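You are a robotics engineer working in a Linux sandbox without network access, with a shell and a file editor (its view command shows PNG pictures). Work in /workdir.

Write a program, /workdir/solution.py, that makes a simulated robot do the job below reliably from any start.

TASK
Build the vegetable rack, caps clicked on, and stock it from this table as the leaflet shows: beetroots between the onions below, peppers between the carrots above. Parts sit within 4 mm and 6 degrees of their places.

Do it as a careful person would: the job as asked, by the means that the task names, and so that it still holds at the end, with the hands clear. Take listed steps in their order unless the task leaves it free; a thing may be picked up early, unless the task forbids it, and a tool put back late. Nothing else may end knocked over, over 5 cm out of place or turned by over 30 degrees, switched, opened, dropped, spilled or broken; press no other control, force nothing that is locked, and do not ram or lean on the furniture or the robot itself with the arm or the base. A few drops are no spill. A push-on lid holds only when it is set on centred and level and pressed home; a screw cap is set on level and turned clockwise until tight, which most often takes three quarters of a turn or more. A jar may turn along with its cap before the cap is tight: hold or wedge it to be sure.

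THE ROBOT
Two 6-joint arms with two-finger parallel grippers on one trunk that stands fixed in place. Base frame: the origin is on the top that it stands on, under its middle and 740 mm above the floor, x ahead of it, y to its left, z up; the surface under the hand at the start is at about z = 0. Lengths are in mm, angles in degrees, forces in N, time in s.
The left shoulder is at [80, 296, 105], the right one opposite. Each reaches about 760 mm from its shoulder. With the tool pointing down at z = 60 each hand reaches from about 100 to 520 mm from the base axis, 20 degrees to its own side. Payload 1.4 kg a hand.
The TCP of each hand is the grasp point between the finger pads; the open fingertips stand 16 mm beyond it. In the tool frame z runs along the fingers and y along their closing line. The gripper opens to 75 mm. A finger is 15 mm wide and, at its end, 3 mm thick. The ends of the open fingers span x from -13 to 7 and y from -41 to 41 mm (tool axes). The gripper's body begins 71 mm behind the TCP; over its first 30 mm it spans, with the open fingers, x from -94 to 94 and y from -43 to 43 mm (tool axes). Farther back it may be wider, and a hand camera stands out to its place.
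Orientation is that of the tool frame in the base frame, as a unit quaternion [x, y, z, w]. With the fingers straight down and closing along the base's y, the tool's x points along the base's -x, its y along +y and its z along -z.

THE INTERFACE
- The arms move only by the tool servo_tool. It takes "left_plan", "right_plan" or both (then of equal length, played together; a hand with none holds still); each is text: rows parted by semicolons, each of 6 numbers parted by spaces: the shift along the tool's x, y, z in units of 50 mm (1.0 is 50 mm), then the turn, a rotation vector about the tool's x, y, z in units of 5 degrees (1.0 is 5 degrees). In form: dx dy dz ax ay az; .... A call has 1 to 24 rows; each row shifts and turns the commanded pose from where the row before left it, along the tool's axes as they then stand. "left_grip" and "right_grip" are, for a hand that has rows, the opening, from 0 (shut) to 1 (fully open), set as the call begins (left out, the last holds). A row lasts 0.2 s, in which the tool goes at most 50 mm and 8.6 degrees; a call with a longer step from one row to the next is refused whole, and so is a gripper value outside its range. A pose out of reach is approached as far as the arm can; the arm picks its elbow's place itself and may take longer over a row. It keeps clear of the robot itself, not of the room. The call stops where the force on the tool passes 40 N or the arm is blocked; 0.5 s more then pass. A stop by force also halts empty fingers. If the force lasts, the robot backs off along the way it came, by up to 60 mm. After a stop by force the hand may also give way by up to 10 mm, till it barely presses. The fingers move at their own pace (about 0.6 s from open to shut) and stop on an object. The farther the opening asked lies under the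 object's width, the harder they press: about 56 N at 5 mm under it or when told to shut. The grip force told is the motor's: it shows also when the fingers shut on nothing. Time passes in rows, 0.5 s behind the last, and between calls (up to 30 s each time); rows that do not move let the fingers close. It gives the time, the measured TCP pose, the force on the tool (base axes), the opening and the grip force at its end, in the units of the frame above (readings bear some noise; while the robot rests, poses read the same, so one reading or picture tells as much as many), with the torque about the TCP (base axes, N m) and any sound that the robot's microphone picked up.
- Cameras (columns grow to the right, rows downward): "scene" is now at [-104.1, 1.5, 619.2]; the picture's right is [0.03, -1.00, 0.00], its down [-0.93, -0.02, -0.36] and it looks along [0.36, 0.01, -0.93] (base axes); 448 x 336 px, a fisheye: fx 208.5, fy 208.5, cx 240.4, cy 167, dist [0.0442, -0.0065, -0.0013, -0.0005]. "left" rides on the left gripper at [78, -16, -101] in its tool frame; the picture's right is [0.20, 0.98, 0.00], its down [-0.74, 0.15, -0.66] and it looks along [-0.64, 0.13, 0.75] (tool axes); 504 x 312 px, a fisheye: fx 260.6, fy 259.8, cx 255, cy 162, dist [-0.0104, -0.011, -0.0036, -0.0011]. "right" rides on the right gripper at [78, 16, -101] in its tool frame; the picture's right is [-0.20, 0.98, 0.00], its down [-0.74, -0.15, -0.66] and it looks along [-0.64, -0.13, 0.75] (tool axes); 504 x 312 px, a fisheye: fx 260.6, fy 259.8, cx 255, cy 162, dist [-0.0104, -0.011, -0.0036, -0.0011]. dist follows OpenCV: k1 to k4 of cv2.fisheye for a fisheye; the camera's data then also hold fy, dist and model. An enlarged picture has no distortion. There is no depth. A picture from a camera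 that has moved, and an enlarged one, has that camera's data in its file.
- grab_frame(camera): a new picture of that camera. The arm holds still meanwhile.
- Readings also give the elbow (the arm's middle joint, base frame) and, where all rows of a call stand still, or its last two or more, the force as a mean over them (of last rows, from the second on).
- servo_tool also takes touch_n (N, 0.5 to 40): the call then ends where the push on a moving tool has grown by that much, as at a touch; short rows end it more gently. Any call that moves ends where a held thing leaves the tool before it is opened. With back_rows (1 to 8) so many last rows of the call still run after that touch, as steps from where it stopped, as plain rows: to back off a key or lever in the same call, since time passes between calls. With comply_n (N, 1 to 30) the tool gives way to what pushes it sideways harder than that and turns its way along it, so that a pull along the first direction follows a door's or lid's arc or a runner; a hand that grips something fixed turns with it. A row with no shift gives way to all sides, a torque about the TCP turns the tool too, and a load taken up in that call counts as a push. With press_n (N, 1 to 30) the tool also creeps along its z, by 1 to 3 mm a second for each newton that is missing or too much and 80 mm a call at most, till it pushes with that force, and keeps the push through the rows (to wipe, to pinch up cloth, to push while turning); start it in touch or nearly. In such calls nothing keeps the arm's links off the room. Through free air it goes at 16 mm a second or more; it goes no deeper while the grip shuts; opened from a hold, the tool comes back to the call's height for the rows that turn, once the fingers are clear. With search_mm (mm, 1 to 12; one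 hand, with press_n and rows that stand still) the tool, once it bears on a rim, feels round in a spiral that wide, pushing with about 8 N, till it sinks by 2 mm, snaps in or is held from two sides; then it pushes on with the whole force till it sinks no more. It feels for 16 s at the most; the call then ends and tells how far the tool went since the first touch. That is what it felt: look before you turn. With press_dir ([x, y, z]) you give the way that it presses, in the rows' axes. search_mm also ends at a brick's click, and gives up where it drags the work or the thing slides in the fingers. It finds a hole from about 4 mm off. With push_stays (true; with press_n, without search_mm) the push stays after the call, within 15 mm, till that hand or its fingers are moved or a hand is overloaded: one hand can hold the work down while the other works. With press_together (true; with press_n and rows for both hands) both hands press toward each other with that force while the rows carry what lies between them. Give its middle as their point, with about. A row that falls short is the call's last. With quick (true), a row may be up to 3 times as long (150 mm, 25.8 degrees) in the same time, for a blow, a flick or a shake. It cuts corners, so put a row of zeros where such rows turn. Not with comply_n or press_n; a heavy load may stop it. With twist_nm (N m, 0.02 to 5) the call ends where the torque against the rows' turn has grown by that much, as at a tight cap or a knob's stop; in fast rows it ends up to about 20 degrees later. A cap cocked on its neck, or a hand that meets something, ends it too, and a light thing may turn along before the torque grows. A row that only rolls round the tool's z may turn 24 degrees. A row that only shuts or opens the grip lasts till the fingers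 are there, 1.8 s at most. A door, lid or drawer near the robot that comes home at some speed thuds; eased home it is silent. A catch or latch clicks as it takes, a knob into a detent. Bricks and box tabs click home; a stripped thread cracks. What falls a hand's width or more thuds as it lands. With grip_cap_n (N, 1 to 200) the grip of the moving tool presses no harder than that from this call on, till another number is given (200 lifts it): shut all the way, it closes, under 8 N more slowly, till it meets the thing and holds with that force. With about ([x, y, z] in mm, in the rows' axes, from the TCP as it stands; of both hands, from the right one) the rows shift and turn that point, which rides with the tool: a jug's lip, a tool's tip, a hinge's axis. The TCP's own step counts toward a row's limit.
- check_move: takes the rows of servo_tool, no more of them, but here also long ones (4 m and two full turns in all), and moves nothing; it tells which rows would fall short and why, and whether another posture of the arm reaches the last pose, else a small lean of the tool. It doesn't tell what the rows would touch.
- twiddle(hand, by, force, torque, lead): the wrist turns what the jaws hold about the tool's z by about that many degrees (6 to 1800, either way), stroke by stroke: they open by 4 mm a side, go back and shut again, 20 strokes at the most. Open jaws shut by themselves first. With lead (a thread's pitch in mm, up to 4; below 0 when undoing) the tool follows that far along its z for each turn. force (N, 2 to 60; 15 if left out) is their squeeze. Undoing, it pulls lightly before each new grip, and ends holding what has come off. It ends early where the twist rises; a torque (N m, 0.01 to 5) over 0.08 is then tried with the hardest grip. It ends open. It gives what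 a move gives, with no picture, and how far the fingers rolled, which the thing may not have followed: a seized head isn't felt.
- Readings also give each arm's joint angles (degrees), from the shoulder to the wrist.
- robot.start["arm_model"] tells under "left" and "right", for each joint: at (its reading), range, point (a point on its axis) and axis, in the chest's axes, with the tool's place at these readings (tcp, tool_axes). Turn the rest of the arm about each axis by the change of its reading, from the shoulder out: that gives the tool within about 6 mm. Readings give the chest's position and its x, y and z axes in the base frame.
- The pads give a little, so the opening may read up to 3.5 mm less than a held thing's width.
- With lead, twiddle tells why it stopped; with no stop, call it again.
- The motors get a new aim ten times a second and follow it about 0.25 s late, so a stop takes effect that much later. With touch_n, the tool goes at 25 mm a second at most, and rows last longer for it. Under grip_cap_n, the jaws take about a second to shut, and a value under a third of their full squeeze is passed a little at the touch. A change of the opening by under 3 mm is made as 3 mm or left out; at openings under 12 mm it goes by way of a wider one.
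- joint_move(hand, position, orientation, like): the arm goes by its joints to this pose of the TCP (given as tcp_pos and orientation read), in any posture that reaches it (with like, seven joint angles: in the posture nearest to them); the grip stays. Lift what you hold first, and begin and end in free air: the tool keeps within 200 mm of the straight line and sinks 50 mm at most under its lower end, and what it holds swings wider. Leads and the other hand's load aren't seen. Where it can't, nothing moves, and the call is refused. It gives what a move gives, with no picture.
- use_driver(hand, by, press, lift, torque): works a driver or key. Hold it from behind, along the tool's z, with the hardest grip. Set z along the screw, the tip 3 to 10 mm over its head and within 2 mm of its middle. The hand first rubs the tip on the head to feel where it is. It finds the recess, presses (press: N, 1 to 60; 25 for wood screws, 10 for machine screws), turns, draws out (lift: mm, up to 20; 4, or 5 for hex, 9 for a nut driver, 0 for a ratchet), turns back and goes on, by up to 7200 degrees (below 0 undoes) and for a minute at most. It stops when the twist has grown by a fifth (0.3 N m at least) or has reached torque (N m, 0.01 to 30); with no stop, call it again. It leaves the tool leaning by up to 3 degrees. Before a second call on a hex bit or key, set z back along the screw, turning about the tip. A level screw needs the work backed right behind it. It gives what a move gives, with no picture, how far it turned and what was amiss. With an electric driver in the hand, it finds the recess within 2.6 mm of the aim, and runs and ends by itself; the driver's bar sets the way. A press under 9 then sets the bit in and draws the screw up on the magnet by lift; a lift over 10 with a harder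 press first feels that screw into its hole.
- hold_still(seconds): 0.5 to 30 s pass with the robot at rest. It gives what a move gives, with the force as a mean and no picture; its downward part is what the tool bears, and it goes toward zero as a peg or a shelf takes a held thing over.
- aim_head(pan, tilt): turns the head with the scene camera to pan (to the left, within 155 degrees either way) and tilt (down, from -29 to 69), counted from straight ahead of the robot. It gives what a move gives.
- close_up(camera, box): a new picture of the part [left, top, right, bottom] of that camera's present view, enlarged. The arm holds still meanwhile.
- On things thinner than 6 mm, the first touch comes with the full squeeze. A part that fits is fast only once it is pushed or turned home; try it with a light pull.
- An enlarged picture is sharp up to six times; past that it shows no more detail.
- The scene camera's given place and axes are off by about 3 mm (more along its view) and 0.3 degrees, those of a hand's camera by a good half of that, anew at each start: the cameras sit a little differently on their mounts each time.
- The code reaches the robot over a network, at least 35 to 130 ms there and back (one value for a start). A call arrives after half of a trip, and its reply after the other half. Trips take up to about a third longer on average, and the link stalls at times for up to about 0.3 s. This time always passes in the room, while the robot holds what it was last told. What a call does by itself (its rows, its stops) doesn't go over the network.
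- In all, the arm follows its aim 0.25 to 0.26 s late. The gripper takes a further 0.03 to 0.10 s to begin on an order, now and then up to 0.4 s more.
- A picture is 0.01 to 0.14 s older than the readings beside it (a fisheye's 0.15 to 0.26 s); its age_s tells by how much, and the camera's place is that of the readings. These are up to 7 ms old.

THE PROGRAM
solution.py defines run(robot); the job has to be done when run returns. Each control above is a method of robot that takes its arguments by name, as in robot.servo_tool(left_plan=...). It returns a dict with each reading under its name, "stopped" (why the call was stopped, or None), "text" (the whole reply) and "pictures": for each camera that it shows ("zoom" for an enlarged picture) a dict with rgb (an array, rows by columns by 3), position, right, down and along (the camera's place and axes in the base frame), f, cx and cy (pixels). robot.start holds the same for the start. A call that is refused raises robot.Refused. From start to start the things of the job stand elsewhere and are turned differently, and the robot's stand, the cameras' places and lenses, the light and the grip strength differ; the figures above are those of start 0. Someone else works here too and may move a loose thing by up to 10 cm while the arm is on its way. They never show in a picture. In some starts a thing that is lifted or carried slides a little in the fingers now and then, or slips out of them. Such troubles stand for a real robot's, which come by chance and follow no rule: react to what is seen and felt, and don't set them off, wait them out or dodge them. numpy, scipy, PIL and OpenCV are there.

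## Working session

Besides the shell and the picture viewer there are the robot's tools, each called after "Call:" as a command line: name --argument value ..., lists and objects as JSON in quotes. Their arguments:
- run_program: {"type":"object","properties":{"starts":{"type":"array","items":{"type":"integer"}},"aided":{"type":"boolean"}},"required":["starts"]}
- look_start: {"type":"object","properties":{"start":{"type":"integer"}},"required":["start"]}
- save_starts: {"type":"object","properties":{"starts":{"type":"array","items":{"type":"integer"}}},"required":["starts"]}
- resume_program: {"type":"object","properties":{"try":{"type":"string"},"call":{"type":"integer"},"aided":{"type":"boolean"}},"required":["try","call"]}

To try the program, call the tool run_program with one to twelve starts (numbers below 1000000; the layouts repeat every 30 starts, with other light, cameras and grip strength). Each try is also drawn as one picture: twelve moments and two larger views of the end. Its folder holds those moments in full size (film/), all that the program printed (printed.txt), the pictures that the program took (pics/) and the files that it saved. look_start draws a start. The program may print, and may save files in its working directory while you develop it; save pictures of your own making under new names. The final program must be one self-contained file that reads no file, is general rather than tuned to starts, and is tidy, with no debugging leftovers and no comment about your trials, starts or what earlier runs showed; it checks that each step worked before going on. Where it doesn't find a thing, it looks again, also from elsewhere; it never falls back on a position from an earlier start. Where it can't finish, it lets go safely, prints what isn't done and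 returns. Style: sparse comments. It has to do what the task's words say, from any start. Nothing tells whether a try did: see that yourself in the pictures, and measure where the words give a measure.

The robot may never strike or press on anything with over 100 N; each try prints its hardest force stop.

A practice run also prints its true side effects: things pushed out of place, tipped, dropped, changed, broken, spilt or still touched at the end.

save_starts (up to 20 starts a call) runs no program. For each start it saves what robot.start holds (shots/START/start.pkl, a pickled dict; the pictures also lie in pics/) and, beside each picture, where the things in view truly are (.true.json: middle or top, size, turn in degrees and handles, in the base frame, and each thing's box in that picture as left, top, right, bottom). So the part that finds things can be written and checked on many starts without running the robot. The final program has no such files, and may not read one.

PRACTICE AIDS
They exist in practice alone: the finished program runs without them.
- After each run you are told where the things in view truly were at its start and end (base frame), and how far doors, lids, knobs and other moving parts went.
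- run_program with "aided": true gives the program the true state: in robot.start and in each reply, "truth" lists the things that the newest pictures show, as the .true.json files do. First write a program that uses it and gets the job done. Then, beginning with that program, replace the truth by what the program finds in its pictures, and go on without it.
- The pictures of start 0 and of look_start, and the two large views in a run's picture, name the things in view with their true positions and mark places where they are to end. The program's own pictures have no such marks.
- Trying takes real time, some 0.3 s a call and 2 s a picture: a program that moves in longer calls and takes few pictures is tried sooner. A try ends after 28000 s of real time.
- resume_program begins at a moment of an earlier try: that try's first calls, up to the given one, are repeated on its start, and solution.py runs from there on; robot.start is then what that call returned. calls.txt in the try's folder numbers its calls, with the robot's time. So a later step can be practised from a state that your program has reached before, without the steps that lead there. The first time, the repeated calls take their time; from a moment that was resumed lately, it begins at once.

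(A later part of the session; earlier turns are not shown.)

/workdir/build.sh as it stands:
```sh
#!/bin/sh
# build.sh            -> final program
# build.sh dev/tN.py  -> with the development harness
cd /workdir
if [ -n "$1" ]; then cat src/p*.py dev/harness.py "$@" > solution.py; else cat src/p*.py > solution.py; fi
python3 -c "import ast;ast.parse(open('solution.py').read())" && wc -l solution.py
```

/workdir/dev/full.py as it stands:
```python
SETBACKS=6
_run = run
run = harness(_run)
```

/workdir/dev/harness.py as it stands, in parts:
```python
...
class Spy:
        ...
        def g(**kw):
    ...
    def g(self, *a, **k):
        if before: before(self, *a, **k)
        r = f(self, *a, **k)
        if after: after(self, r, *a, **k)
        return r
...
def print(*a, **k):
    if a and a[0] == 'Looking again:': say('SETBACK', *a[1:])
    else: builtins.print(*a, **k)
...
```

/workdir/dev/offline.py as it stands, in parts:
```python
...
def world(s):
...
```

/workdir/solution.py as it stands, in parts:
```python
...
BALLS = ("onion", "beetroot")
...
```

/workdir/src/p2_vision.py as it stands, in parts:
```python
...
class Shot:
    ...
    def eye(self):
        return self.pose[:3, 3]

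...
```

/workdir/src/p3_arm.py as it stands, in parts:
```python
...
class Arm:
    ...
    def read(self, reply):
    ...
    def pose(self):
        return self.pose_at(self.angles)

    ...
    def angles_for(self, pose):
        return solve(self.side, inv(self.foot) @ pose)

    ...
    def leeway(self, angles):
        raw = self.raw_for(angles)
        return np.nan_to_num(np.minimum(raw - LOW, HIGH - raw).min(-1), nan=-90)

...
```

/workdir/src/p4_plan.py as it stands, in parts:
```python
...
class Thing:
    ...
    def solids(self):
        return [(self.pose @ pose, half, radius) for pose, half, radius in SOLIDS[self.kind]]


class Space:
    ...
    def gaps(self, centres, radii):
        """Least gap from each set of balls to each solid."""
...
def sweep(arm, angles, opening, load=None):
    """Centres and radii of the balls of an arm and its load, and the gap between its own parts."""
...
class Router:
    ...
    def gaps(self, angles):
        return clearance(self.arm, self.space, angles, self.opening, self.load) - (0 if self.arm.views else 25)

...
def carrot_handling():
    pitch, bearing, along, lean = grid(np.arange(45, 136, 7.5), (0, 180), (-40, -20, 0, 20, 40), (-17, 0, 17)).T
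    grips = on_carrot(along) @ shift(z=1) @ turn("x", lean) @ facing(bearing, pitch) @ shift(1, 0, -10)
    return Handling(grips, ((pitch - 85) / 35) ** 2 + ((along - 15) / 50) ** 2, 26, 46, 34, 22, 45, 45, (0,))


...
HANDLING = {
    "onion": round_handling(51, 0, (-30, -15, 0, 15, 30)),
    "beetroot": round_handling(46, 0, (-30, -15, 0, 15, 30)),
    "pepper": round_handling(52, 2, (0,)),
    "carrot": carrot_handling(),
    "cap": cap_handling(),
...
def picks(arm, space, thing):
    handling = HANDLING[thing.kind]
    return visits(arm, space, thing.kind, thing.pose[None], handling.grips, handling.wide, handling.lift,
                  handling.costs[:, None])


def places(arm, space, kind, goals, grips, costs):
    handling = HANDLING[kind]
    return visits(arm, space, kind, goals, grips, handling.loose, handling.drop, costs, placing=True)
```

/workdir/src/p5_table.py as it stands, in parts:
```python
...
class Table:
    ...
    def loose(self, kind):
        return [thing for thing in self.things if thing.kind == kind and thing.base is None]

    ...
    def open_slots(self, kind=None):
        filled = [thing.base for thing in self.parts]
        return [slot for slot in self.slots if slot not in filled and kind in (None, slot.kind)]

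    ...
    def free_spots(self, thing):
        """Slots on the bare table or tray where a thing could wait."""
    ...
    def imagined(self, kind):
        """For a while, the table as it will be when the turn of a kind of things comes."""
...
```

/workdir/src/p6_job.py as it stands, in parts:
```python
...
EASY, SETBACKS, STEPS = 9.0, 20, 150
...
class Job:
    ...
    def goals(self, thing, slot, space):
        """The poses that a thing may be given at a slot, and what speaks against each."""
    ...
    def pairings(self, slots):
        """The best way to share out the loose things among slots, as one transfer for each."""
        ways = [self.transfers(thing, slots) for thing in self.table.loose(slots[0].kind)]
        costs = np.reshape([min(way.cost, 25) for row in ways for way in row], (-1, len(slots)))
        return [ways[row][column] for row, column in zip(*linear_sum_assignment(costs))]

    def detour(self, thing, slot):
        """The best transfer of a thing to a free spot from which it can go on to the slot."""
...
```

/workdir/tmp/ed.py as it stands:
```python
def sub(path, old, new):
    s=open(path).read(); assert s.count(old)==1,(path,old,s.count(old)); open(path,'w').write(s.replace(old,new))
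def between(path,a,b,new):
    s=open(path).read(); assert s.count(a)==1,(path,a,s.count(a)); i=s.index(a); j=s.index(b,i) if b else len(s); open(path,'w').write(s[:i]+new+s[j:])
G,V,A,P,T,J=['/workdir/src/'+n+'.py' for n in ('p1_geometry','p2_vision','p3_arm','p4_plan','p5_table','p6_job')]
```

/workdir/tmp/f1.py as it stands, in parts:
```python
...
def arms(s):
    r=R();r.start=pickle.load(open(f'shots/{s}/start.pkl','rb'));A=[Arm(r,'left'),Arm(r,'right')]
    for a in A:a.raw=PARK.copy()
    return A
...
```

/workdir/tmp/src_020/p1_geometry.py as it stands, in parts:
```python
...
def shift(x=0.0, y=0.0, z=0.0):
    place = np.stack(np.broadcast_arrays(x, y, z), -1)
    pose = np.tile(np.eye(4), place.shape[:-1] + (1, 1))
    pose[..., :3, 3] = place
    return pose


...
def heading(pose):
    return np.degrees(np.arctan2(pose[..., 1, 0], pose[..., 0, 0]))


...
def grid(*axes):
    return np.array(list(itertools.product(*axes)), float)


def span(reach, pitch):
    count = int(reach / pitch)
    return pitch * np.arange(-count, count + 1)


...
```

```bash
cd /workdir && cat dev/offline.py && cat tmp/feas.py && cat tmp/acc.py && cat tmp/st.py && ls runs | tail -20 && nproc
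```

```text
import pickle,json,time,sys,glob
for f in sorted(glob.glob('/workdir/src/p*.py')): exec(open(f).read())
np.set_printoptions(precision=1,suppress=True,linewidth=170)
class R: pass
def pitch(T): return np.degrees(np.arcsin(-T[2, 2]))
def world(s):
    r=R();r.start=pickle.load(open(f'/workdir/shots/{s}/start.pkl','rb'));j=Job(r);T=j.table
    for a in j.arms:a.raw=PARK.copy();a.views=[0]*6
    d={}
    for f in glob.glob(f'/workdir/shots/{s}/pics/000_*.true.json'):
        for t in json.load(open(f))['things']: d[(t['name'],tuple(t['centre']))]=t
    th=list(d.values());g=lambda n:[t for t in th if t['name']==n]
    P=lambda t,z=None:shift(*t['centre'][:2],t['centre'][2] if z is None else z)@turn('z',t['yaw'])
    T.green.pose=P(g('green basket')[0],0);T.yellow.pose=P(g('yellow basket')[0],0)
    p=np.array([t['centre'] for t in g('rack post')]);u=p[np.argmax(p[:,0])]-p[np.argmin(p[:,0])]
    T.holder.pose=shift(*p.mean(0)[:2],0)@turn('z',np.degrees(np.arctan2(u[1],u[0])))
    L=[Thing('post',P(t,6)) for t in g('rack post')]
    for k,n in (('onion','red onion'),('beetroot','beetroot'),('pepper','green pepper')):L+=[Thing(k,P(t)) for t in g(n)]
    L+=[Thing('carrot',P(t)@turn('y',90)) for t in g('carrot')]
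    c=np.mean([t['centre'] for t in g('carrot')],0);rng=np.random.default_rng(s)
    v=np.mean([t.place for t in L if t.kind in('onion','beetroot','pepper')],0)
    T.tray=Thing('tray',shift(v[0]+10,v[1]-10,0))
    for o in ((-35,125),(35,125),(-35,-120),(20,-130)):
        for _ in range(100):
            q=c[:2]+o+rng.normal(size=2)*15
            if q[0]<515 and Space(sum([t.solids() for t in L+[T.green,T.yellow]],[])).gaps(np.array([[[*q,9]]]),[12]).min()>12:break
        L.append(Thing('cap',shift(*q,0)))
    T.parts+=L
    ymin=min(t.place[1] for t in L)
    T.room=[solid(shift(z=-50),(2000,2000,50)),rod((0,0,0),(-170,0,600),55),solid(shift(830),(100,2000,2000)),solid(shift(y=ymin-180),(2000,100,2000)),
      solid(shift(570,c[1]-200,0)@turn('y',30)@shift(20,0,150),(20,230,150)),
      solid(shift(400,T.holder.place[1]+245,40),(280,200,40))]+T.tray.solids()[::-1]
    T.overview=R();T.overview.eye=np.array([-95,0,630.])
    return j
if __name__=='__main__':
  for s in map(int,sys.argv[1:]):
    j=world(s);T=j.table;t0=time.time();out=[];last=None
    for _ in range(40):
        if not T.open_slots():break
        slots=T.open_slots(T.open_slots()[0].kind)
        try: w=(slots[0].kind=='post' and not j.cleared and j.clearing()) or j.choose(slots)
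        except Setback as e:
            out.append('\n  !!'+str(e));t=(T.loose(slots[0].kind) or [None])[0]
            if t is None:break
            t.base,t.local=slots[0],np.eye(4);continue
        k=w.thing.kind;x=''
        if k in WATCHED and w.slot.base:
            up=shift(z=HANDLING[k].drop);h=screening(w.arm,T.overview.eye,(up@w.place.tool)[None],HANDLING[k].loose,apply(up@w.place.pose,WATCHED[k])[None])[0]
            if h>.2:x='h%.1f'%h
        w.thing.base=None;w.thing.pose=w.place.pose;w.thing.rest_on(w.slot if w.slot.base else None)
        if k in FITS and w.slot.base: w.thing.local=np.eye(4)
        if k=='carrot' and w.slot.base: x='s%.0f'%norm(w.thing.local[:3,3]);w.thing.local[:3,3]=0
        out.append(('|'+k[:3]+' ' if k!=last else '')+('' if w.slot.base else '*')+f'{w.arm.name[0]}{w.cost:.0f}p{pitch(w.pick.tool):.0f}{x}');last=k
    print(s,'%.0fs'%(time.time()-t0),T.green.place[:2],' '.join(out),flush=True)
import sys
sys.argv,ARGS=sys.argv[:1],sys.argv[1:]
__name__='x'
exec(open('/workdir/dev/offline.py').read())
def check(x,y,yaw,s=15):
    j=world(s);T=j.table
    T.green.pose=shift(x,y)@turn('z',yaw); T.holder.pose=shift(400,600); T.room=T.room[:4]
    for k,t in enumerate(T.parts): t.pose=shift(1000,100*k,t.place[2])@t.pose@inv(shift(*t.place))@shift(0,0,0) if False else shift(1000-t.place[0],0,0)@t.pose
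    out=[]
    for kind in COUNTS:
        with T.imagined(kind):
            worst=0
            for slot in T.open_slots(kind):
                thing=T.loose(kind)[0]; best=np.inf
                for arm in j.arms:
                    space=T.space(arm,thing); goals,extra=j.goals(thing,slot,space); h=HANDLING[kind]
                    best=min(best,min(v.cost for v in places(arm,space,kind,goals,h.grips,h.costs[:,None]+extra)))
                worst=max(worst,best)
            out.append(worst)
    return np.array(out)
for y in map(float,ARGS):
    for x in (170,200,220,240,260,300,340,370):
        t=time.time(); print(x,y,check(x,y,90),check(x,y,102),'%.0fs'%(time.time()-t),flush=True)
import re,glob,sys,numpy as np,collections
np.set_printoptions(precision=2,suppress=True)
D=collections.defaultdict(list);P=collections.defaultdict(list)
num=lambda s:np.array([float(x) for x in re.findall(r'-?\d+\.?\d*',s)])
for pat in sys.argv[1:]:
  for f in sorted(glob.glob('runs/%s/log.txt'%pat)):
    seen=set()
    for l in open(f):
        m=re.search(r'^\[(\d+) .*?\]    (onion|beetroot|carrot|pepper) \((.*?)\) [\d.]+ placed (\[.*?\]) misfit [\d.]+ TRUE \(array\((\[.*?\])\)',l)
        if m:
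            k=(m[2],m[4],m[5])
            if k in seen: continue
            seen.add(k); D[m[2]].append(np.r_[num(m[4]),num(m[5])])
        m=re.search(r'PLACED (onion|beetroot|carrot|pepper) \((.*?)\) local (\[.*?\]) misfit [\d.]+ TRUE \(array\((\[.*?\])\)',l)
        if m: P[m[1]].append(np.r_[num(m[3]),num(m[4])])
for name,T in (('survey',D),('hand',P)):
  for k,v in T.items():
    v=np.array(v); e=v[:,:3]-v[:,3:]; e=e[np.abs(e).max(1)<15]
    t=v[np.abs(v[:,3:]).max(1)<9][:,3:]
    print(name,k,len(e),'meas err mean',e.mean(0),'sd',e.std(0),'| true mean',t.mean(0),'sd',t.std(0))
import sys,pickle,glob,io,zlib
for f in sorted(glob.glob('/workdir/src/p*.py')): exec(open(f).read())
np.set_printoptions(precision=1,suppress=True,linewidth=200)
class U(pickle.Unpickler):
    def persistent_load(s,i): return None if i in('robot','none') else globals()[i]
def load(run,n):
    S=pickle.load(open(f'/workdir/runs/{run}/states.pkl','rb'));n=max(k for k in S if k<=n)
    j=U(io.BytesIO(zlib.decompress(S[n]))).load()
    j.table.__dict__.setdefault('phantoms',[])
    for a in j.arms: a.__dict__.setdefault('sore',[])
    return j
def short(T): return '(%.1f %.1f %.1f h%.1f t%.1f)' % (*T[:3, 3], heading(T), tilt(T))
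def pitch(T): return np.degrees(np.arcsin(-T[2, 2]))
def log(run): return {n:(name,kw,r,aims) for n,name,kw,r,aims in pickle.load(open(f'/workdir/runs/{run}/log.pkl','rb'))}
import json
from PIL import Image
def picture(path):
    p=json.load(open(path[:-4]+'.json'));p['rgb']=np.array(Image.open(path).convert('RGB'));return p
def overview(run,j,k=0):
    p=picture(sorted(glob.glob(f'/workdir/runs/{run}/pics/*_scene.png'))[k]);pose=camera_pose(p)
    j.table.overview=Shot(p,j.table.correction@pose,j.table.doubt);return j.table.overview
021_start0
021_start18
021_start2
021_start23
021_start25
021_start4
021_start5
021_start9
022_start0
022_start2
022_start4
022_start5
023_start30
023_start32
023_start34
023_start39
023_start45
023_start48
023_start51
023_start55
2
```

```bash
cd /workdir && (OMP_NUM_THREADS=1 timeout 550 python3 dev/offline.py 0 21 15 > tmp/o1.txt 2>&1 & OMP_NUM_THREADS=1 timeout 550 python3 dev/offline.py 10 23 4 > tmp/o2.txt 2>&1; wait); cat tmp/o1.txt tmp/o2.txt
```

```text
0 35s [290. -85.] |oni r3p65 r3p75 r1p90 r4p72 |bee r0p70 r0p90 |cap *r12p75 |car *r8p83 |pos l3p40 l1p45 l0p65 l0p70 |yel l3p64h0.5 |cap r4p60 l4p60 l5p60 r7p55h0.6 |car r6p68s20 l6p67s0 |pep r0p70 r1p60
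21 24s [ 275. -239.] |oni r2p72 r3p75 r1p80 r4p75 |bee r0p70 r0p90 |pos r0p55 r0p55 l0p55 l0p60 |yel r3p64h0.2 |cap r4p65 r4p60 r6p55 l6p55h0.3 |car r5p73s0 
  !!no way to move a carrot |pep r0p70 r1p60
15 34s [ 255. -271.] |oni r2p75 r3p75 r2p75 r3p75 |bee r0p90 r0p70 |pos r0p50 r1p45 l0p55 l0p55 |yel r3p55 |cap r4p65 r5p60 r5p55 l7p55h0.8 |car r5p73s0 *r14p90 r13p71s38 |pep r1p60 r1p60
10 37s [ 273. -337.] |oni r2p75 r3p75 r2p75 r3p75 |bee r0p70 r0p80 |cap *r11p75 |pos r0p60 r0p65 r0p55 r1p50 |yel r4p60h0.4 |cap r4p60 r4p65 r5p55 r7p55h0.5 |car r5p73s0 *r9p90 r9p73s38 |pep r1p60 r1p70
23 38s [212.  -5.] |oni r3p50 r3p75 r1p80 r3p75 |bee r0p70 r0p90 |car *r6p75 |pos l1p70h0.2 l0p70 l0p60 l0p65 |yel r1p64 |cap r4p60 l4p60 r6p65h1.0 l6p65h1.0 |car r8p60s20 r5p73s0 |pep r0p70 r1p60
4 39s [ 272. -332.] |oni r2p75 r3p75 r2p75 r3p75 |bee r0p70 r0p90 |cap *r10p80 |car *r11p75 |pos r0p65 r0p65 r0p65 r0p65 |yel r4p60h0.8 |cap r4p65 r4p65 r6p55 r6p55h0.4 |car r10p71s38 r5p73s0 |pep r1p60 r1p60
```

```bash
cd /workdir && cat > tmp/c21.py <<'E'
import sys
sys.argv,ARGS=sys.argv[:1],sys.argv[1:]
__name__='x'
exec(open('/workdir/dev/offline.py').read())
for s in map(int,ARGS):
    j=world(s);T=j.table
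    print(s,T.green.place,heading(T.green.pose),[ (t.place,np.degrees(np.arctan2(t.pose[1,2],t.pose[0,2]))) for t in T.loose('carrot')])
    with T.imagined('carrot'):
        thing=T.loose('carrot')[0]
        for slot in T.open_slots('carrot'):
            print(' slot',slot.place)
            for arm in j.arms:
                space=T.space(arm,thing); goals,extra=j.goals(thing,slot,space); h=HANDLING['carrot']
                if arm is j.arms[0]: print('   extra',extra)
                print('   ',arm.name,np.array([min(v.cost for v in places(arm,space,'carrot',g[None],h.grips,h.costs[:,None])) for g in goals]))
E
OMP_NUM_THREADS=1 python3 tmp/c21.py 21 15 10 4; grep -E "TAKE.*carrot|NUDGE|MEND carrot|PLACED carrot" runs/023_start51/log.txt | cut -c1-220
```

```text
21 [ 275. -239.    0.] -88.0 [(array([ 400., -269.,   14.]), np.float64(-90.0)), (array([ 472., -256.,   14.]), np.float64(85.0))]
 slot [ 225.  -240.7  144.7]
   extra [0.  4.9 5.3 5.7 6.2 0.  4.9 5.3 5.7 6.2]
    left [inf inf 5.8 4.7 4.6 7.6 6.3 5.9 3.5 2.4]
    right [inf inf inf inf 2.2 inf inf inf inf 1.4]
 slot [ 325.  -237.3  144.7]
   extra [ 0. inf inf inf inf  0. inf inf inf inf]
    left [inf inf 5.4 3.9 3.6 7.3 4.  3.5 2.9 2.7]
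    right [1.6 0.9 0.9 0.9 1.  3.4 0.8 0.9 0.9 1. ]
15 [ 255. -271.    0.] -78.0 [(array([ 414., -237.,   14.]), np.float64(-92.0)), (array([ 481., -257.,   14.]), np.float64(90.0))]
 slot [ 206.1 -281.4  144.7]
   extra [0.  4.9 5.3 5.7 6.2 0.  4.9 5.3 5.7 6.2]
    left [ inf  inf  9.9  inf  inf 14.6  6.9  6.4  6.5  5.8]
    right [inf inf inf inf 3.2 inf inf inf inf 3.7]
 slot [ 303.9 -260.6  144.7]
   extra [ 0. inf inf inf inf  0. inf inf inf inf]
    left [inf inf 8.2 5.  5.9 8.9 inf 4.1 4.4 5.2]
    right [1.7 1.  1.  1.1 1.4 3.5 0.9 1.  1.1 1.2]
10 [ 273. -337.    0.] -96.00000000000001 [(array([ 406., -350.,   14.]), np.float64(-87.0)), (array([ 487., -354.,   14.]), np.float64(93.0))]
 slot [ 223.3 -331.8  144.7]
   extra [0.  4.9 5.3 5.7 6.2 0.  4.9 5.3 5.7 6.2]
    left [inf inf inf inf inf inf inf inf inf inf]
    right [inf inf inf inf 2.8 inf inf inf inf 1.5]
 slot [ 322.7 -342.2  144.7]
   extra [ 0. inf inf inf inf  0. inf inf inf inf]
    left [inf inf inf inf inf inf inf inf inf inf]
    right [1.6 0.9 0.9 0.9 1.  3.4 0.9 0.9 0.9 1. ]
4 [ 272. -332.    0.] -98.0 [(array([ 413., -367.,   14.]), np.float64(-95.0)), (array([ 480., -352.,   14.]), np.float64(89.0))]
 slot [ 222.5 -325.   144.7]
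   extra [0.  4.9 5.3 5.7 6.2 0.  4.9 5.3 5.7 6.2]
    left [inf inf inf inf inf inf inf inf inf inf]
    right [inf inf inf inf 2.9 inf inf inf inf 1.5]
 slot [ 321.5 -339.   144.7]
   extra [ 0. inf inf inf inf  0. inf inf inf inf]
    left [inf inf inf inf inf inf inf inf inf inf]
    right [1.6 0.9 0.9 1.  1.  3.4 0.9 0.9 0.9 1. ]
[345 491s] TAKE right carrot (403.7 -266.1 14.0 h90.6 t90.0) -> (280.0 -630.0 18.0 h180.0 t90.0) SPOT cost 1.9 13.1 pitch 90 90 [  2  20 104  56  90  89] [-53  32  85  63  90 -56]
[368 540s] PLACED carrot (282.3 -630.5 18.0 h179.0 t89.8) local LOOSE misfit -1.00 TRUE ([277.0, -633.0, 18.0], array([-5.3, -2.5,  0. ]), 0.0, 9)
[769 1095s] TAKE right carrot (279.7 -629.4 18.0 h178.7 t90.0) -> (265.6 -236.3 144.2 h19.1 t90.0) slot cost 2.2 11.1 pitch 71 71 [-54  13 114  35  93 -58] [ 15 -30 121  72  85 -81]
[791 1138s] PLACED carrot (266.1 -230.2 143.9 h-92.3 t89.8) local [ -0.1 -38.5   6.1] misfit 9.74 TRUE (array([ -1. , -38. ,   1.4]), 91.0, 10)
[791 1138s] TAKE right carrot (476.0 -254.9 14.0 h-94.0 t90.0) -> (327.8 -234.0 144.4 h-9.9 t89.9) slot cost 1.5 3.1 pitch 73 72 [ 11  21 106  37  94 -77] [ 23 -14 113  65  95 -72]
[816 1176s] PLACED carrot (329.0 -229.9 144.2 h-81.0 t89.7) local [ 0.3 -1.7  4. ] misfit 1.08 TRUE (array([ 0. , -2.1,  3.2]), 93.0, 10)
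[827 1185s] MEND carrot [ -0.  -37.8   2.5] misfit 9.47 0 TRUE (array([ -1. , -39. ,   1.4]), 91.0, 10)
[827 1185s] NUDGE [ -0.  -37.8   2.5]
[842 1223s] NUDGED True [ 0.2 -0.2 -0.1] ([228.0, -242.0, 145.0], array([ 0.4, -4. ,  0.7]), 91.0, 10)
[854 1230s] MEND carrot [ 0.2 -5.5 -1.7] misfit 1.43 1 TRUE (array([-1. , -4.9, -1.4]), 91.0, 10)
[854 1230s] NUDGE [ 0.2 -5.5 -1.7]
[865 1258s] NUDGED True [ 0.6 -0.8 -0.4] ([225.0, -241.0, 145.0], array([-1.1, -3.2,  0.9]), 91.0, 10)
[877 1264s] MEND carrot [ 0.4 -0.8  4.1] misfit 1.05 0 TRUE (array([ 0. , -2.1,  3.2]), 93.0, 10)
[877 1264s] MEND carrot [ 0.4 -0.8  4.1] misfit 1.05 1 TRUE (array([ 0. , -2.1,  3.2]), 93.0, 10)
[877 1264s] MEND carrot [ 0.4 -0.8  4.1] misfit 1.05 2 TRUE (array([ 0. , -2.1,  3.2]), 93.0, 10)
```

```bash
cd /workdir && cat > tmp/c22.py <<'E'
import sys
sys.argv,ARGS=sys.argv[:1],sys.argv[1:]
__name__='x'
exec(open('/workdir/dev/offline.py').read())
for s in map(int,ARGS):
    j=world(s);T=j.table
    for slot in T.open_slots():
        if slot.kind in BALLS:
            t=T.loose(slot.kind)[0]; t.base,t.local=slot,np.eye(4)
    for flip in (0,180):
        j.flips=(flip,)
        with T.imagined('carrot'):
            ways=j.pairings(T.open_slots('carrot'))
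            print(flip,[(w.thing.place,w.slot.place,w.arm and w.arm.name,round(w.cost,1)) for w in ways])
        for w in ways:
            if w.cost>EASY:
                for k in range(3):
                    t=time.time();d=j.detour(w.thing,w.slot); print('    detour',d.slot and d.slot.place,d.cost,len(T.free_spots(w.thing)),'%.0fs'%(time.time()-t))
E
OMP_NUM_THREADS=1 python3 tmp/c22.py 21 15
```

```text
0 [(array([ 400., -269.,   14.]), array([ 225. , -240.7,  144.7]), None, inf), (array([ 472., -256.,   14.]), array([ 325. , -237.3,  144.7]), None, inf)]
    detour [520. -30.  14.] inf 28 0s
    detour [520.  30.  14.] inf 28 0s
    detour [520.  30.  14.] inf 28 0s
    detour [ 280. -630.   18.] 3.41803531700807 37 10s
    detour [ 280. -630.   18.] 3.41803531700807 37 10s
    detour [ 280. -630.   18.] 3.41803531700807 37 10s
180 [(array([ 400., -269.,   14.]), array([ 225. , -240.7,  144.7]), None, inf), (array([ 472., -256.,   14.]), array([ 325. , -237.3,  144.7]), 'right', np.float64(4.6))]
    detour [520. -90.  14.] inf 28 0s
    detour [ 280. -570.   18.] inf 28 0s
    detour [520. -30.  14.] inf 28 0s
0 [(array([ 414., -237.,   14.]), array([ 206.1, -281.4,  144.7]), 'left', np.float64(19.1)), (array([ 481., -257.,   14.]), array([ 303.9, -260.6,  144.7]), None, inf)]
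    detour [ 520. -510.   14.] 17.33073998734648 8 2s
    detour [ 520. -510.   14.] 17.33073998734648 8 2s
    detour [ 520. -510.   14.] 17.33073998734648 8 2s
    detour [ 280. -630.   18.] 3.4798881476605747 10 2s
    detour [ 280. -630.   18.] 3.4798881476605747 10 2s
    detour [ 280. -630.   18.] 3.4798881476605747 10 2s
180 [(array([ 414., -237.,   14.]), array([ 206.1, -281.4,  144.7]), None, inf), (array([ 481., -257.,   14.]), array([ 303.9, -260.6,  144.7]), 'right', np.float64(4.7))]
    detour [ 280. -630.   18.] inf 8 2s
    detour [ 280. -630.   18.] inf 8 2s
    detour [ 280. -630.   18.] inf 8 2s
```

```bash
cd /workdir && cat > tmp/c23.py <<'E'
import sys
sys.argv,ARGS=sys.argv[:1],sys.argv[1:]
__name__='x'
exec(open('/workdir/dev/offline.py').read())
for s in map(int,ARGS):
    j=world(s);T=j.table
    for slot in T.open_slots():
        if slot.kind in BALLS:
            t=T.loose(slot.kind)[0]; t.base,t.local=slot,np.eye(4)
    print([t.place for t in T.loose('cap')])
    for c in T.loose('carrot'):
      for arm in j.arms:
        print(c.place,arm.name,np.sort([p.cost for p in picks(arm,T.space(arm,c),c)])[:8])
    for t in T.loose('cap'): T.parts.remove(t)
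    for c in T.loose('carrot'):
      for arm in j.arms:
        print(c.place,arm.name,np.sort([p.cost for p in picks(arm,T.space(arm,c),c)])[:8])
E
OMP_NUM_THREADS=1 python3 tmp/c23.py 21; grep -A22 -m1 RECOVER runs/023_start51/log.txt | cut -c1-150 | tail -3;  grep -E "\]    (cap|carrot|green|yellow) \(" runs/023_start51/log.txt | head -12
```

```text
[array([ 406.4, -114.8,    0. ]), array([ 444.2, -112.2,    0. ]), array([ 400.3, -394.5,    0. ]), array([ 444. , -408.7,    0. ])]
[ 400. -269.   14.] left [inf inf inf inf inf inf inf inf]
[ 400. -269.   14.] right [inf inf inf inf inf inf inf inf]
[ 472. -256.   14.] left [inf inf inf inf inf inf inf inf]
[ 472. -256.   14.] right [0.1 0.1 0.1 0.1 0.2 0.2 0.2 0.2]
[ 400. -269.   14.] left [inf inf inf inf inf inf inf inf]
[ 400. -269.   14.] right [inf inf inf inf inf inf inf inf]
[ 472. -256.   14.] left [inf inf inf inf inf inf inf inf]
[ 472. -256.   14.] right [0.1 0.1 0.1 0.1 0.2 0.2 0.2 0.2]
[18 19s]    cap (536.0 -172.5 0.0 h0.0 t0.0) 0.88
[18 19s]    cap (433.6 -377.2 0.0 h0.0 t0.0) 0.85
[18 19s]    beetroot (163.2 -562.2 27.0 h0.0 t0.0) 0.85
[18 19s]    green (277.7 -236.0 0.0 h92.4 t0.0) 1.00
[18 19s]    yellow (271.2 11.0 0.0 h0.6 t0.0) 1.00
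[18 19s]    carrot (475.8 -254.4 14.0 h-94.0 t90.0) 0.91
[18 19s]    cap (536.0 -172.5 0.0 h0.0 t0.0) 0.88
[18 19s]    cap (433.6 -377.2 0.0 h0.0 t0.0) 0.85
[18 19s]    cap (417.6 -136.4 0.0 h0.0 t0.0) 0.83
[18 19s]    cap (491.8 -371.1 0.0 h0.0 t0.0) 0.80
[18 19s]    carrot (403.5 -266.5 14.0 h89.5 t90.0) 0.76
[175 286s]    green (277.3 -236.0 0.1 h92.3 t0.0) 1.00
[175 286s]    yellow (271.7 11.3 -0.0 h0.6 t0.1) 1.00
[175 286s]    carrot (475.6 -252.2 14.0 h-94.1 t90.0) 0.90
[175 286s]    cap (536.0 -172.5 0.0 h0.0 t0.0) 0.86
```

```bash
cd /workdir && cat > tmp/c24.py <<'E'
import sys
sys.argv,ARGS=sys.argv[:1],sys.argv[1:]
__name__='x'
exec(open('/workdir/dev/offline.py').read())
j=world(21);T=j.table
c=T.loose('carrot')[0];arm=j.arms[1];space=T.space(arm,c);h=HANDLING['carrot']
names=['room']*len(T.room)+[t.kind for t in T.things if t is not c for _ in t.solids()]+['other']*20
tools=c.pose@h.grips
ang=arm.angles_for(tools);lee=arm.leeway(ang);ok=lee>2.5
print(ok.sum(),len(ok))
ce,ra,own=sweep(arm,ang[ok],h.wide);g=space.gaps(ce,ra)
G=grid(np.arange(45, 136, 7.5), (0, 180), (-40, -20, 0, 20, 40), (-17, 0, 17))[ok]
for k in np.argsort(-g.min(1))[:25]: print(G[k],ang[ok][k],'%.1f'%g[k].min(),names[g[k].argmin()],'%.0f'%own[k],'%.1f'%arm.leeway(arm.angles_for(shift(z=45)@tools[ok][k])))
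E
OMP_NUM_THREADS=1 python3 tmp/c24.py
```

```text
353 390
[ 90. 180.  40. -17.] [  5.4  34.5  85.7  77.3  89.3 -87.9] 3.8 room 323 1.2
[ 90.   0.  40. -17.] [-7.1 35.8 83.6 77.9 93.1 80.1] 3.8 room 329 0.7
[ 90.   0.  20. -17.] [-4.4 35.1 84.9 77.5 91.9 83.8] 3.3 room 326 1.1
[ 90. 180.  20. -17.] [  8.2  35.   85.   77.5  88.1 -84.2] 3.3 room 326 1.1
[ 97.5   0.   40.  -17. ] [-10.4  37.3  82.9  78.6  86.7  77. ] 3.3 room 312 0.1
[ 97.5 180.   40.  -17. ] [  8.8  35.1  86.5  76.6  95.8 -84.7] 3.3 room 305 2.1
[ 82.5 180.   40.  -17. ] [  2.   34.6  84.7  78.4  82.8 -91.2] 3.0 room 340 0.1
[ 82.5   0.   40.  -17. ] [-3.7 34.9 84.2 77.6 99.5 83.3] 3.0 room 345 1.0
[105.   0.  40. -17.] [-13.5  39.2  82.2  79.6  80.5  73.9] 2.9 room 294 -0.8
[ 97.5   0.   20.  -17. ] [-7.7 36.1 85.  77.5 85.5 80.6] 2.8 room 308 1.2
[ 97.5 180.   20.  -17. ] [ 11.5  36.   85.1  77.4  94.5 -81. ] 2.8 room 309 1.3
[ 82.5   0.   20.  -17. ] [-1.  34.6 84.8 77.8 98.4 87. ] 2.5 room 343 0.7
[ 82.5 180.   20.  -17. ] [  4.8  34.6  84.8  77.9  81.7 -87.4] 2.5 room 342 0.7
[ 90.   0.   0. -17.] [-1.7 34.6 85.9 77.1 90.7 87.6] 2.5 room 323 1.5
[ 90. 180.   0. -17.] [ 10.9  35.8  83.9  77.6  87.  -80.4] 2.5 room 329 1.0
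[105.   0.  20. -17.] [-10.9  37.6  85.   77.9  79.2  77.4] 2.5 room 290 1.0
[ 75. 180.  40. -17.] [ -1.5  35.2  83.7  79.9  76.4 -94.6] 2.3 room 355 -1.4
[ 75.   0.  40. -17.] [ -0.3  34.4  84.7  77.6 106.   86.5] 2.3 room 360 0.9
[112.5   0.   20.  -17. ] [-13.8  39.6  84.8  78.6  73.   74.1] 2.2 room 270 0.5
[ 97.5   0.    0.  -17. ] [-5.  35.2 86.7 76.4 84.3 84.4] 2.0 room 305 2.3
[ 97.5 180.    0.  -17. ] [ 14.2  37.3  83.3  78.3  93.3 -77.2] 2.0 room 312 0.4
[ 75.   0.  20. -17.] [  2.5  34.6  84.5  78.5 104.9  90.4] 1.8 room 357 -0.0
[ 75. 180.  20. -17.] [  1.3  34.7  84.5  78.7  75.2 -90.8] 1.8 room 357 -0.1
[ 82.5 180.    0.  -17. ] [  7.5  34.9  84.4  77.3  80.5 -83.5] 1.7 room 345 1.2
[ 82.5   0.    0.  -17. ] [ 1.8 34.6 85.  78.1 97.2 90.9] 1.7 room 340 0.4
```

```bash
cd /workdir && python3 - <<'E'
exec(open('tmp/ed.py').read())
sub(P,"""    pitch, bearing, along, lean = grid(np.arange(45, 136, 7.5), (0, 180), (-40, -20, 0, 20, 40), (-17, 0, 17)).T
""","""    pitch, bearing, along, lean = grid(np.arange(45, 136, 7.5), (0, 180), span(40, 20), span(17, 8.5)).T
""")
sub(P,"26, 46, 34, 22, 45, 45, (0,))","26, 46, 34, 22, 32, 45, (0,))")
E
(OMP_NUM_THREADS=1 timeout 550 python3 dev/offline.py 21 15 8 13 2 > tmp/o1.txt 2>&1 & OMP_NUM_THREADS=1 timeout 550 python3 dev/offline.py 10 14 26 4 25 > tmp/o2.txt 2>&1; wait); cat tmp/o1.txt tmp/o2.txt
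```

```text
21 34s [ 275. -239.] |oni r2p72 r3p75 r1p80 r4p75 |bee r0p70 r0p90 |car *r11p82 |pos r0p55 r0p55 l0p55 l0p60 |yel r3p64h0.2 |cap r4p65 r4p60 r6p55 l6p55h0.3 |car r9p73s38 r5p71s0 |pep r0p70 r1p60
15 43s [ 255. -271.] |oni r2p75 r3p75 r2p75 r3p75 |bee r0p90 r0p70 |pos r0p50 r1p45 l0p55 l0p55 |yel r3p55 |cap r4p65 r5p60 r5p55 l7p55h0.8 |car r5p73s0 *r14p90 r13p71s38 |pep r1p60 r1p60
8 53s [ 270. -269.] |oni r2p75 r3p75 r2p75 r3p75 |bee r0p70 r0p90 |cap *r11p80 *r11p80 |car *r11p75 |pos r0p55 r0p55 l0p55 l0p55 |yel r3p64h0.2 |cap r4p65 r4p60 r5p60 l6p55h0.4 |car r10p71s38 r5p73s0 |pep r1p60 r1p60
13 41s [ 274. -273.] |oni r2p75 r3p75 r2p75 r3p75 |bee r0p70 r0p90 |car *r10p82 |pos r0p55 r1p50 l0p50 l0p55 |yel r3p64h0.2 |cap r4p65 r4p60 r5p55 r7p60h0.8 |car r9p73s38 r5p73s0 |pep r1p70 r1p60
2 46s [ 251. -343.] |oni r2p72 r3p75 r1p80 r3p75 |bee r0p70 r0p80 |car *r12p82 *r13p90 |pos r1p50 r0p60 r0p60 r0p55 |yel r4p55h0.4 |cap r4p65 r5p60 r7p50h0.4 r8p50h1.0 |car r12p67s38 r5p73s0 |pep r1p60 r1p60
10 51s [ 273. -337.] |oni r2p75 r3p75 r2p75 r3p75 |bee r0p70 r0p80 |cap *r11p75 |pos r0p60 r0p65 r0p55 r1p50 |yel r4p60h0.4 |cap r4p60 r4p65 r5p55 r7p55h0.5 |car r5p73s0 *r9p90 r9p73s38 |pep r1p60 r1p70
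14 39s [ 253. -250.] |oni r2p75 r3p75 r1p70 r5p72 |bee r0p70 r1p90 |car *r10p82 |pos r1p55 r1p45 l0p55 l0p60 |yel r3p60h0.2 |cap r5p60 r5p55 l6p60h0.5 r9p65 |car r10p71s38 r5p73s0 |pep r1p60 r1p60
26 59s [ 249. -264.] |oni r2p75 r3p75 r1p70 r5p72 |bee r0p70 r0p90 |car *r11p82 *r7p82 |pos r0p60 r0p55 r0p50 l0p60 |yel r4p64h0.2 |cap r4p60 r5p60 r6p55 l8p50h1.0 |car l10p45s38 r7p71s0 |pep r1p60 r1p60
4 44s [ 272. -332.] |oni r2p75 r3p75 r2p75 r3p75 |bee r0p70 r0p90 |cap *r10p80 |car *r11p75 |pos r0p65 r0p65 r0p65 r0p65 |yel r4p60h0.8 |cap r4p65 r4p65 r6p55 r6p55h0.4 |car r10p71s38 r5p73s0 |pep r1p60 r1p60
25 34s [210.  35.] |oni r3p50 r3p75 r1p90 l3p75 |bee r0p70 r0p90 |pos l1p70h0.2 l1p70h0.2 l0p65 l0p60 |yel l2p60 |cap l4p60 r4p60 l6p65h1.0 r7p60h1.0 |car l7p73s28 l6p73s0 |pep r0p70 r1p60
```

```bash
cd /workdir && grep -n "span(17, 8.5)" src/p4_plan.py && ./build.sh dev/full.py && rm -rf src_bak_1500 && cp -r src src_bak_1500
```

```text
299:    pitch, bearing, along, lean = grid(np.arange(45, 136, 7.5), (0, 180), span(40, 20), span(17, 8.5)).T
2252 solution.py
```

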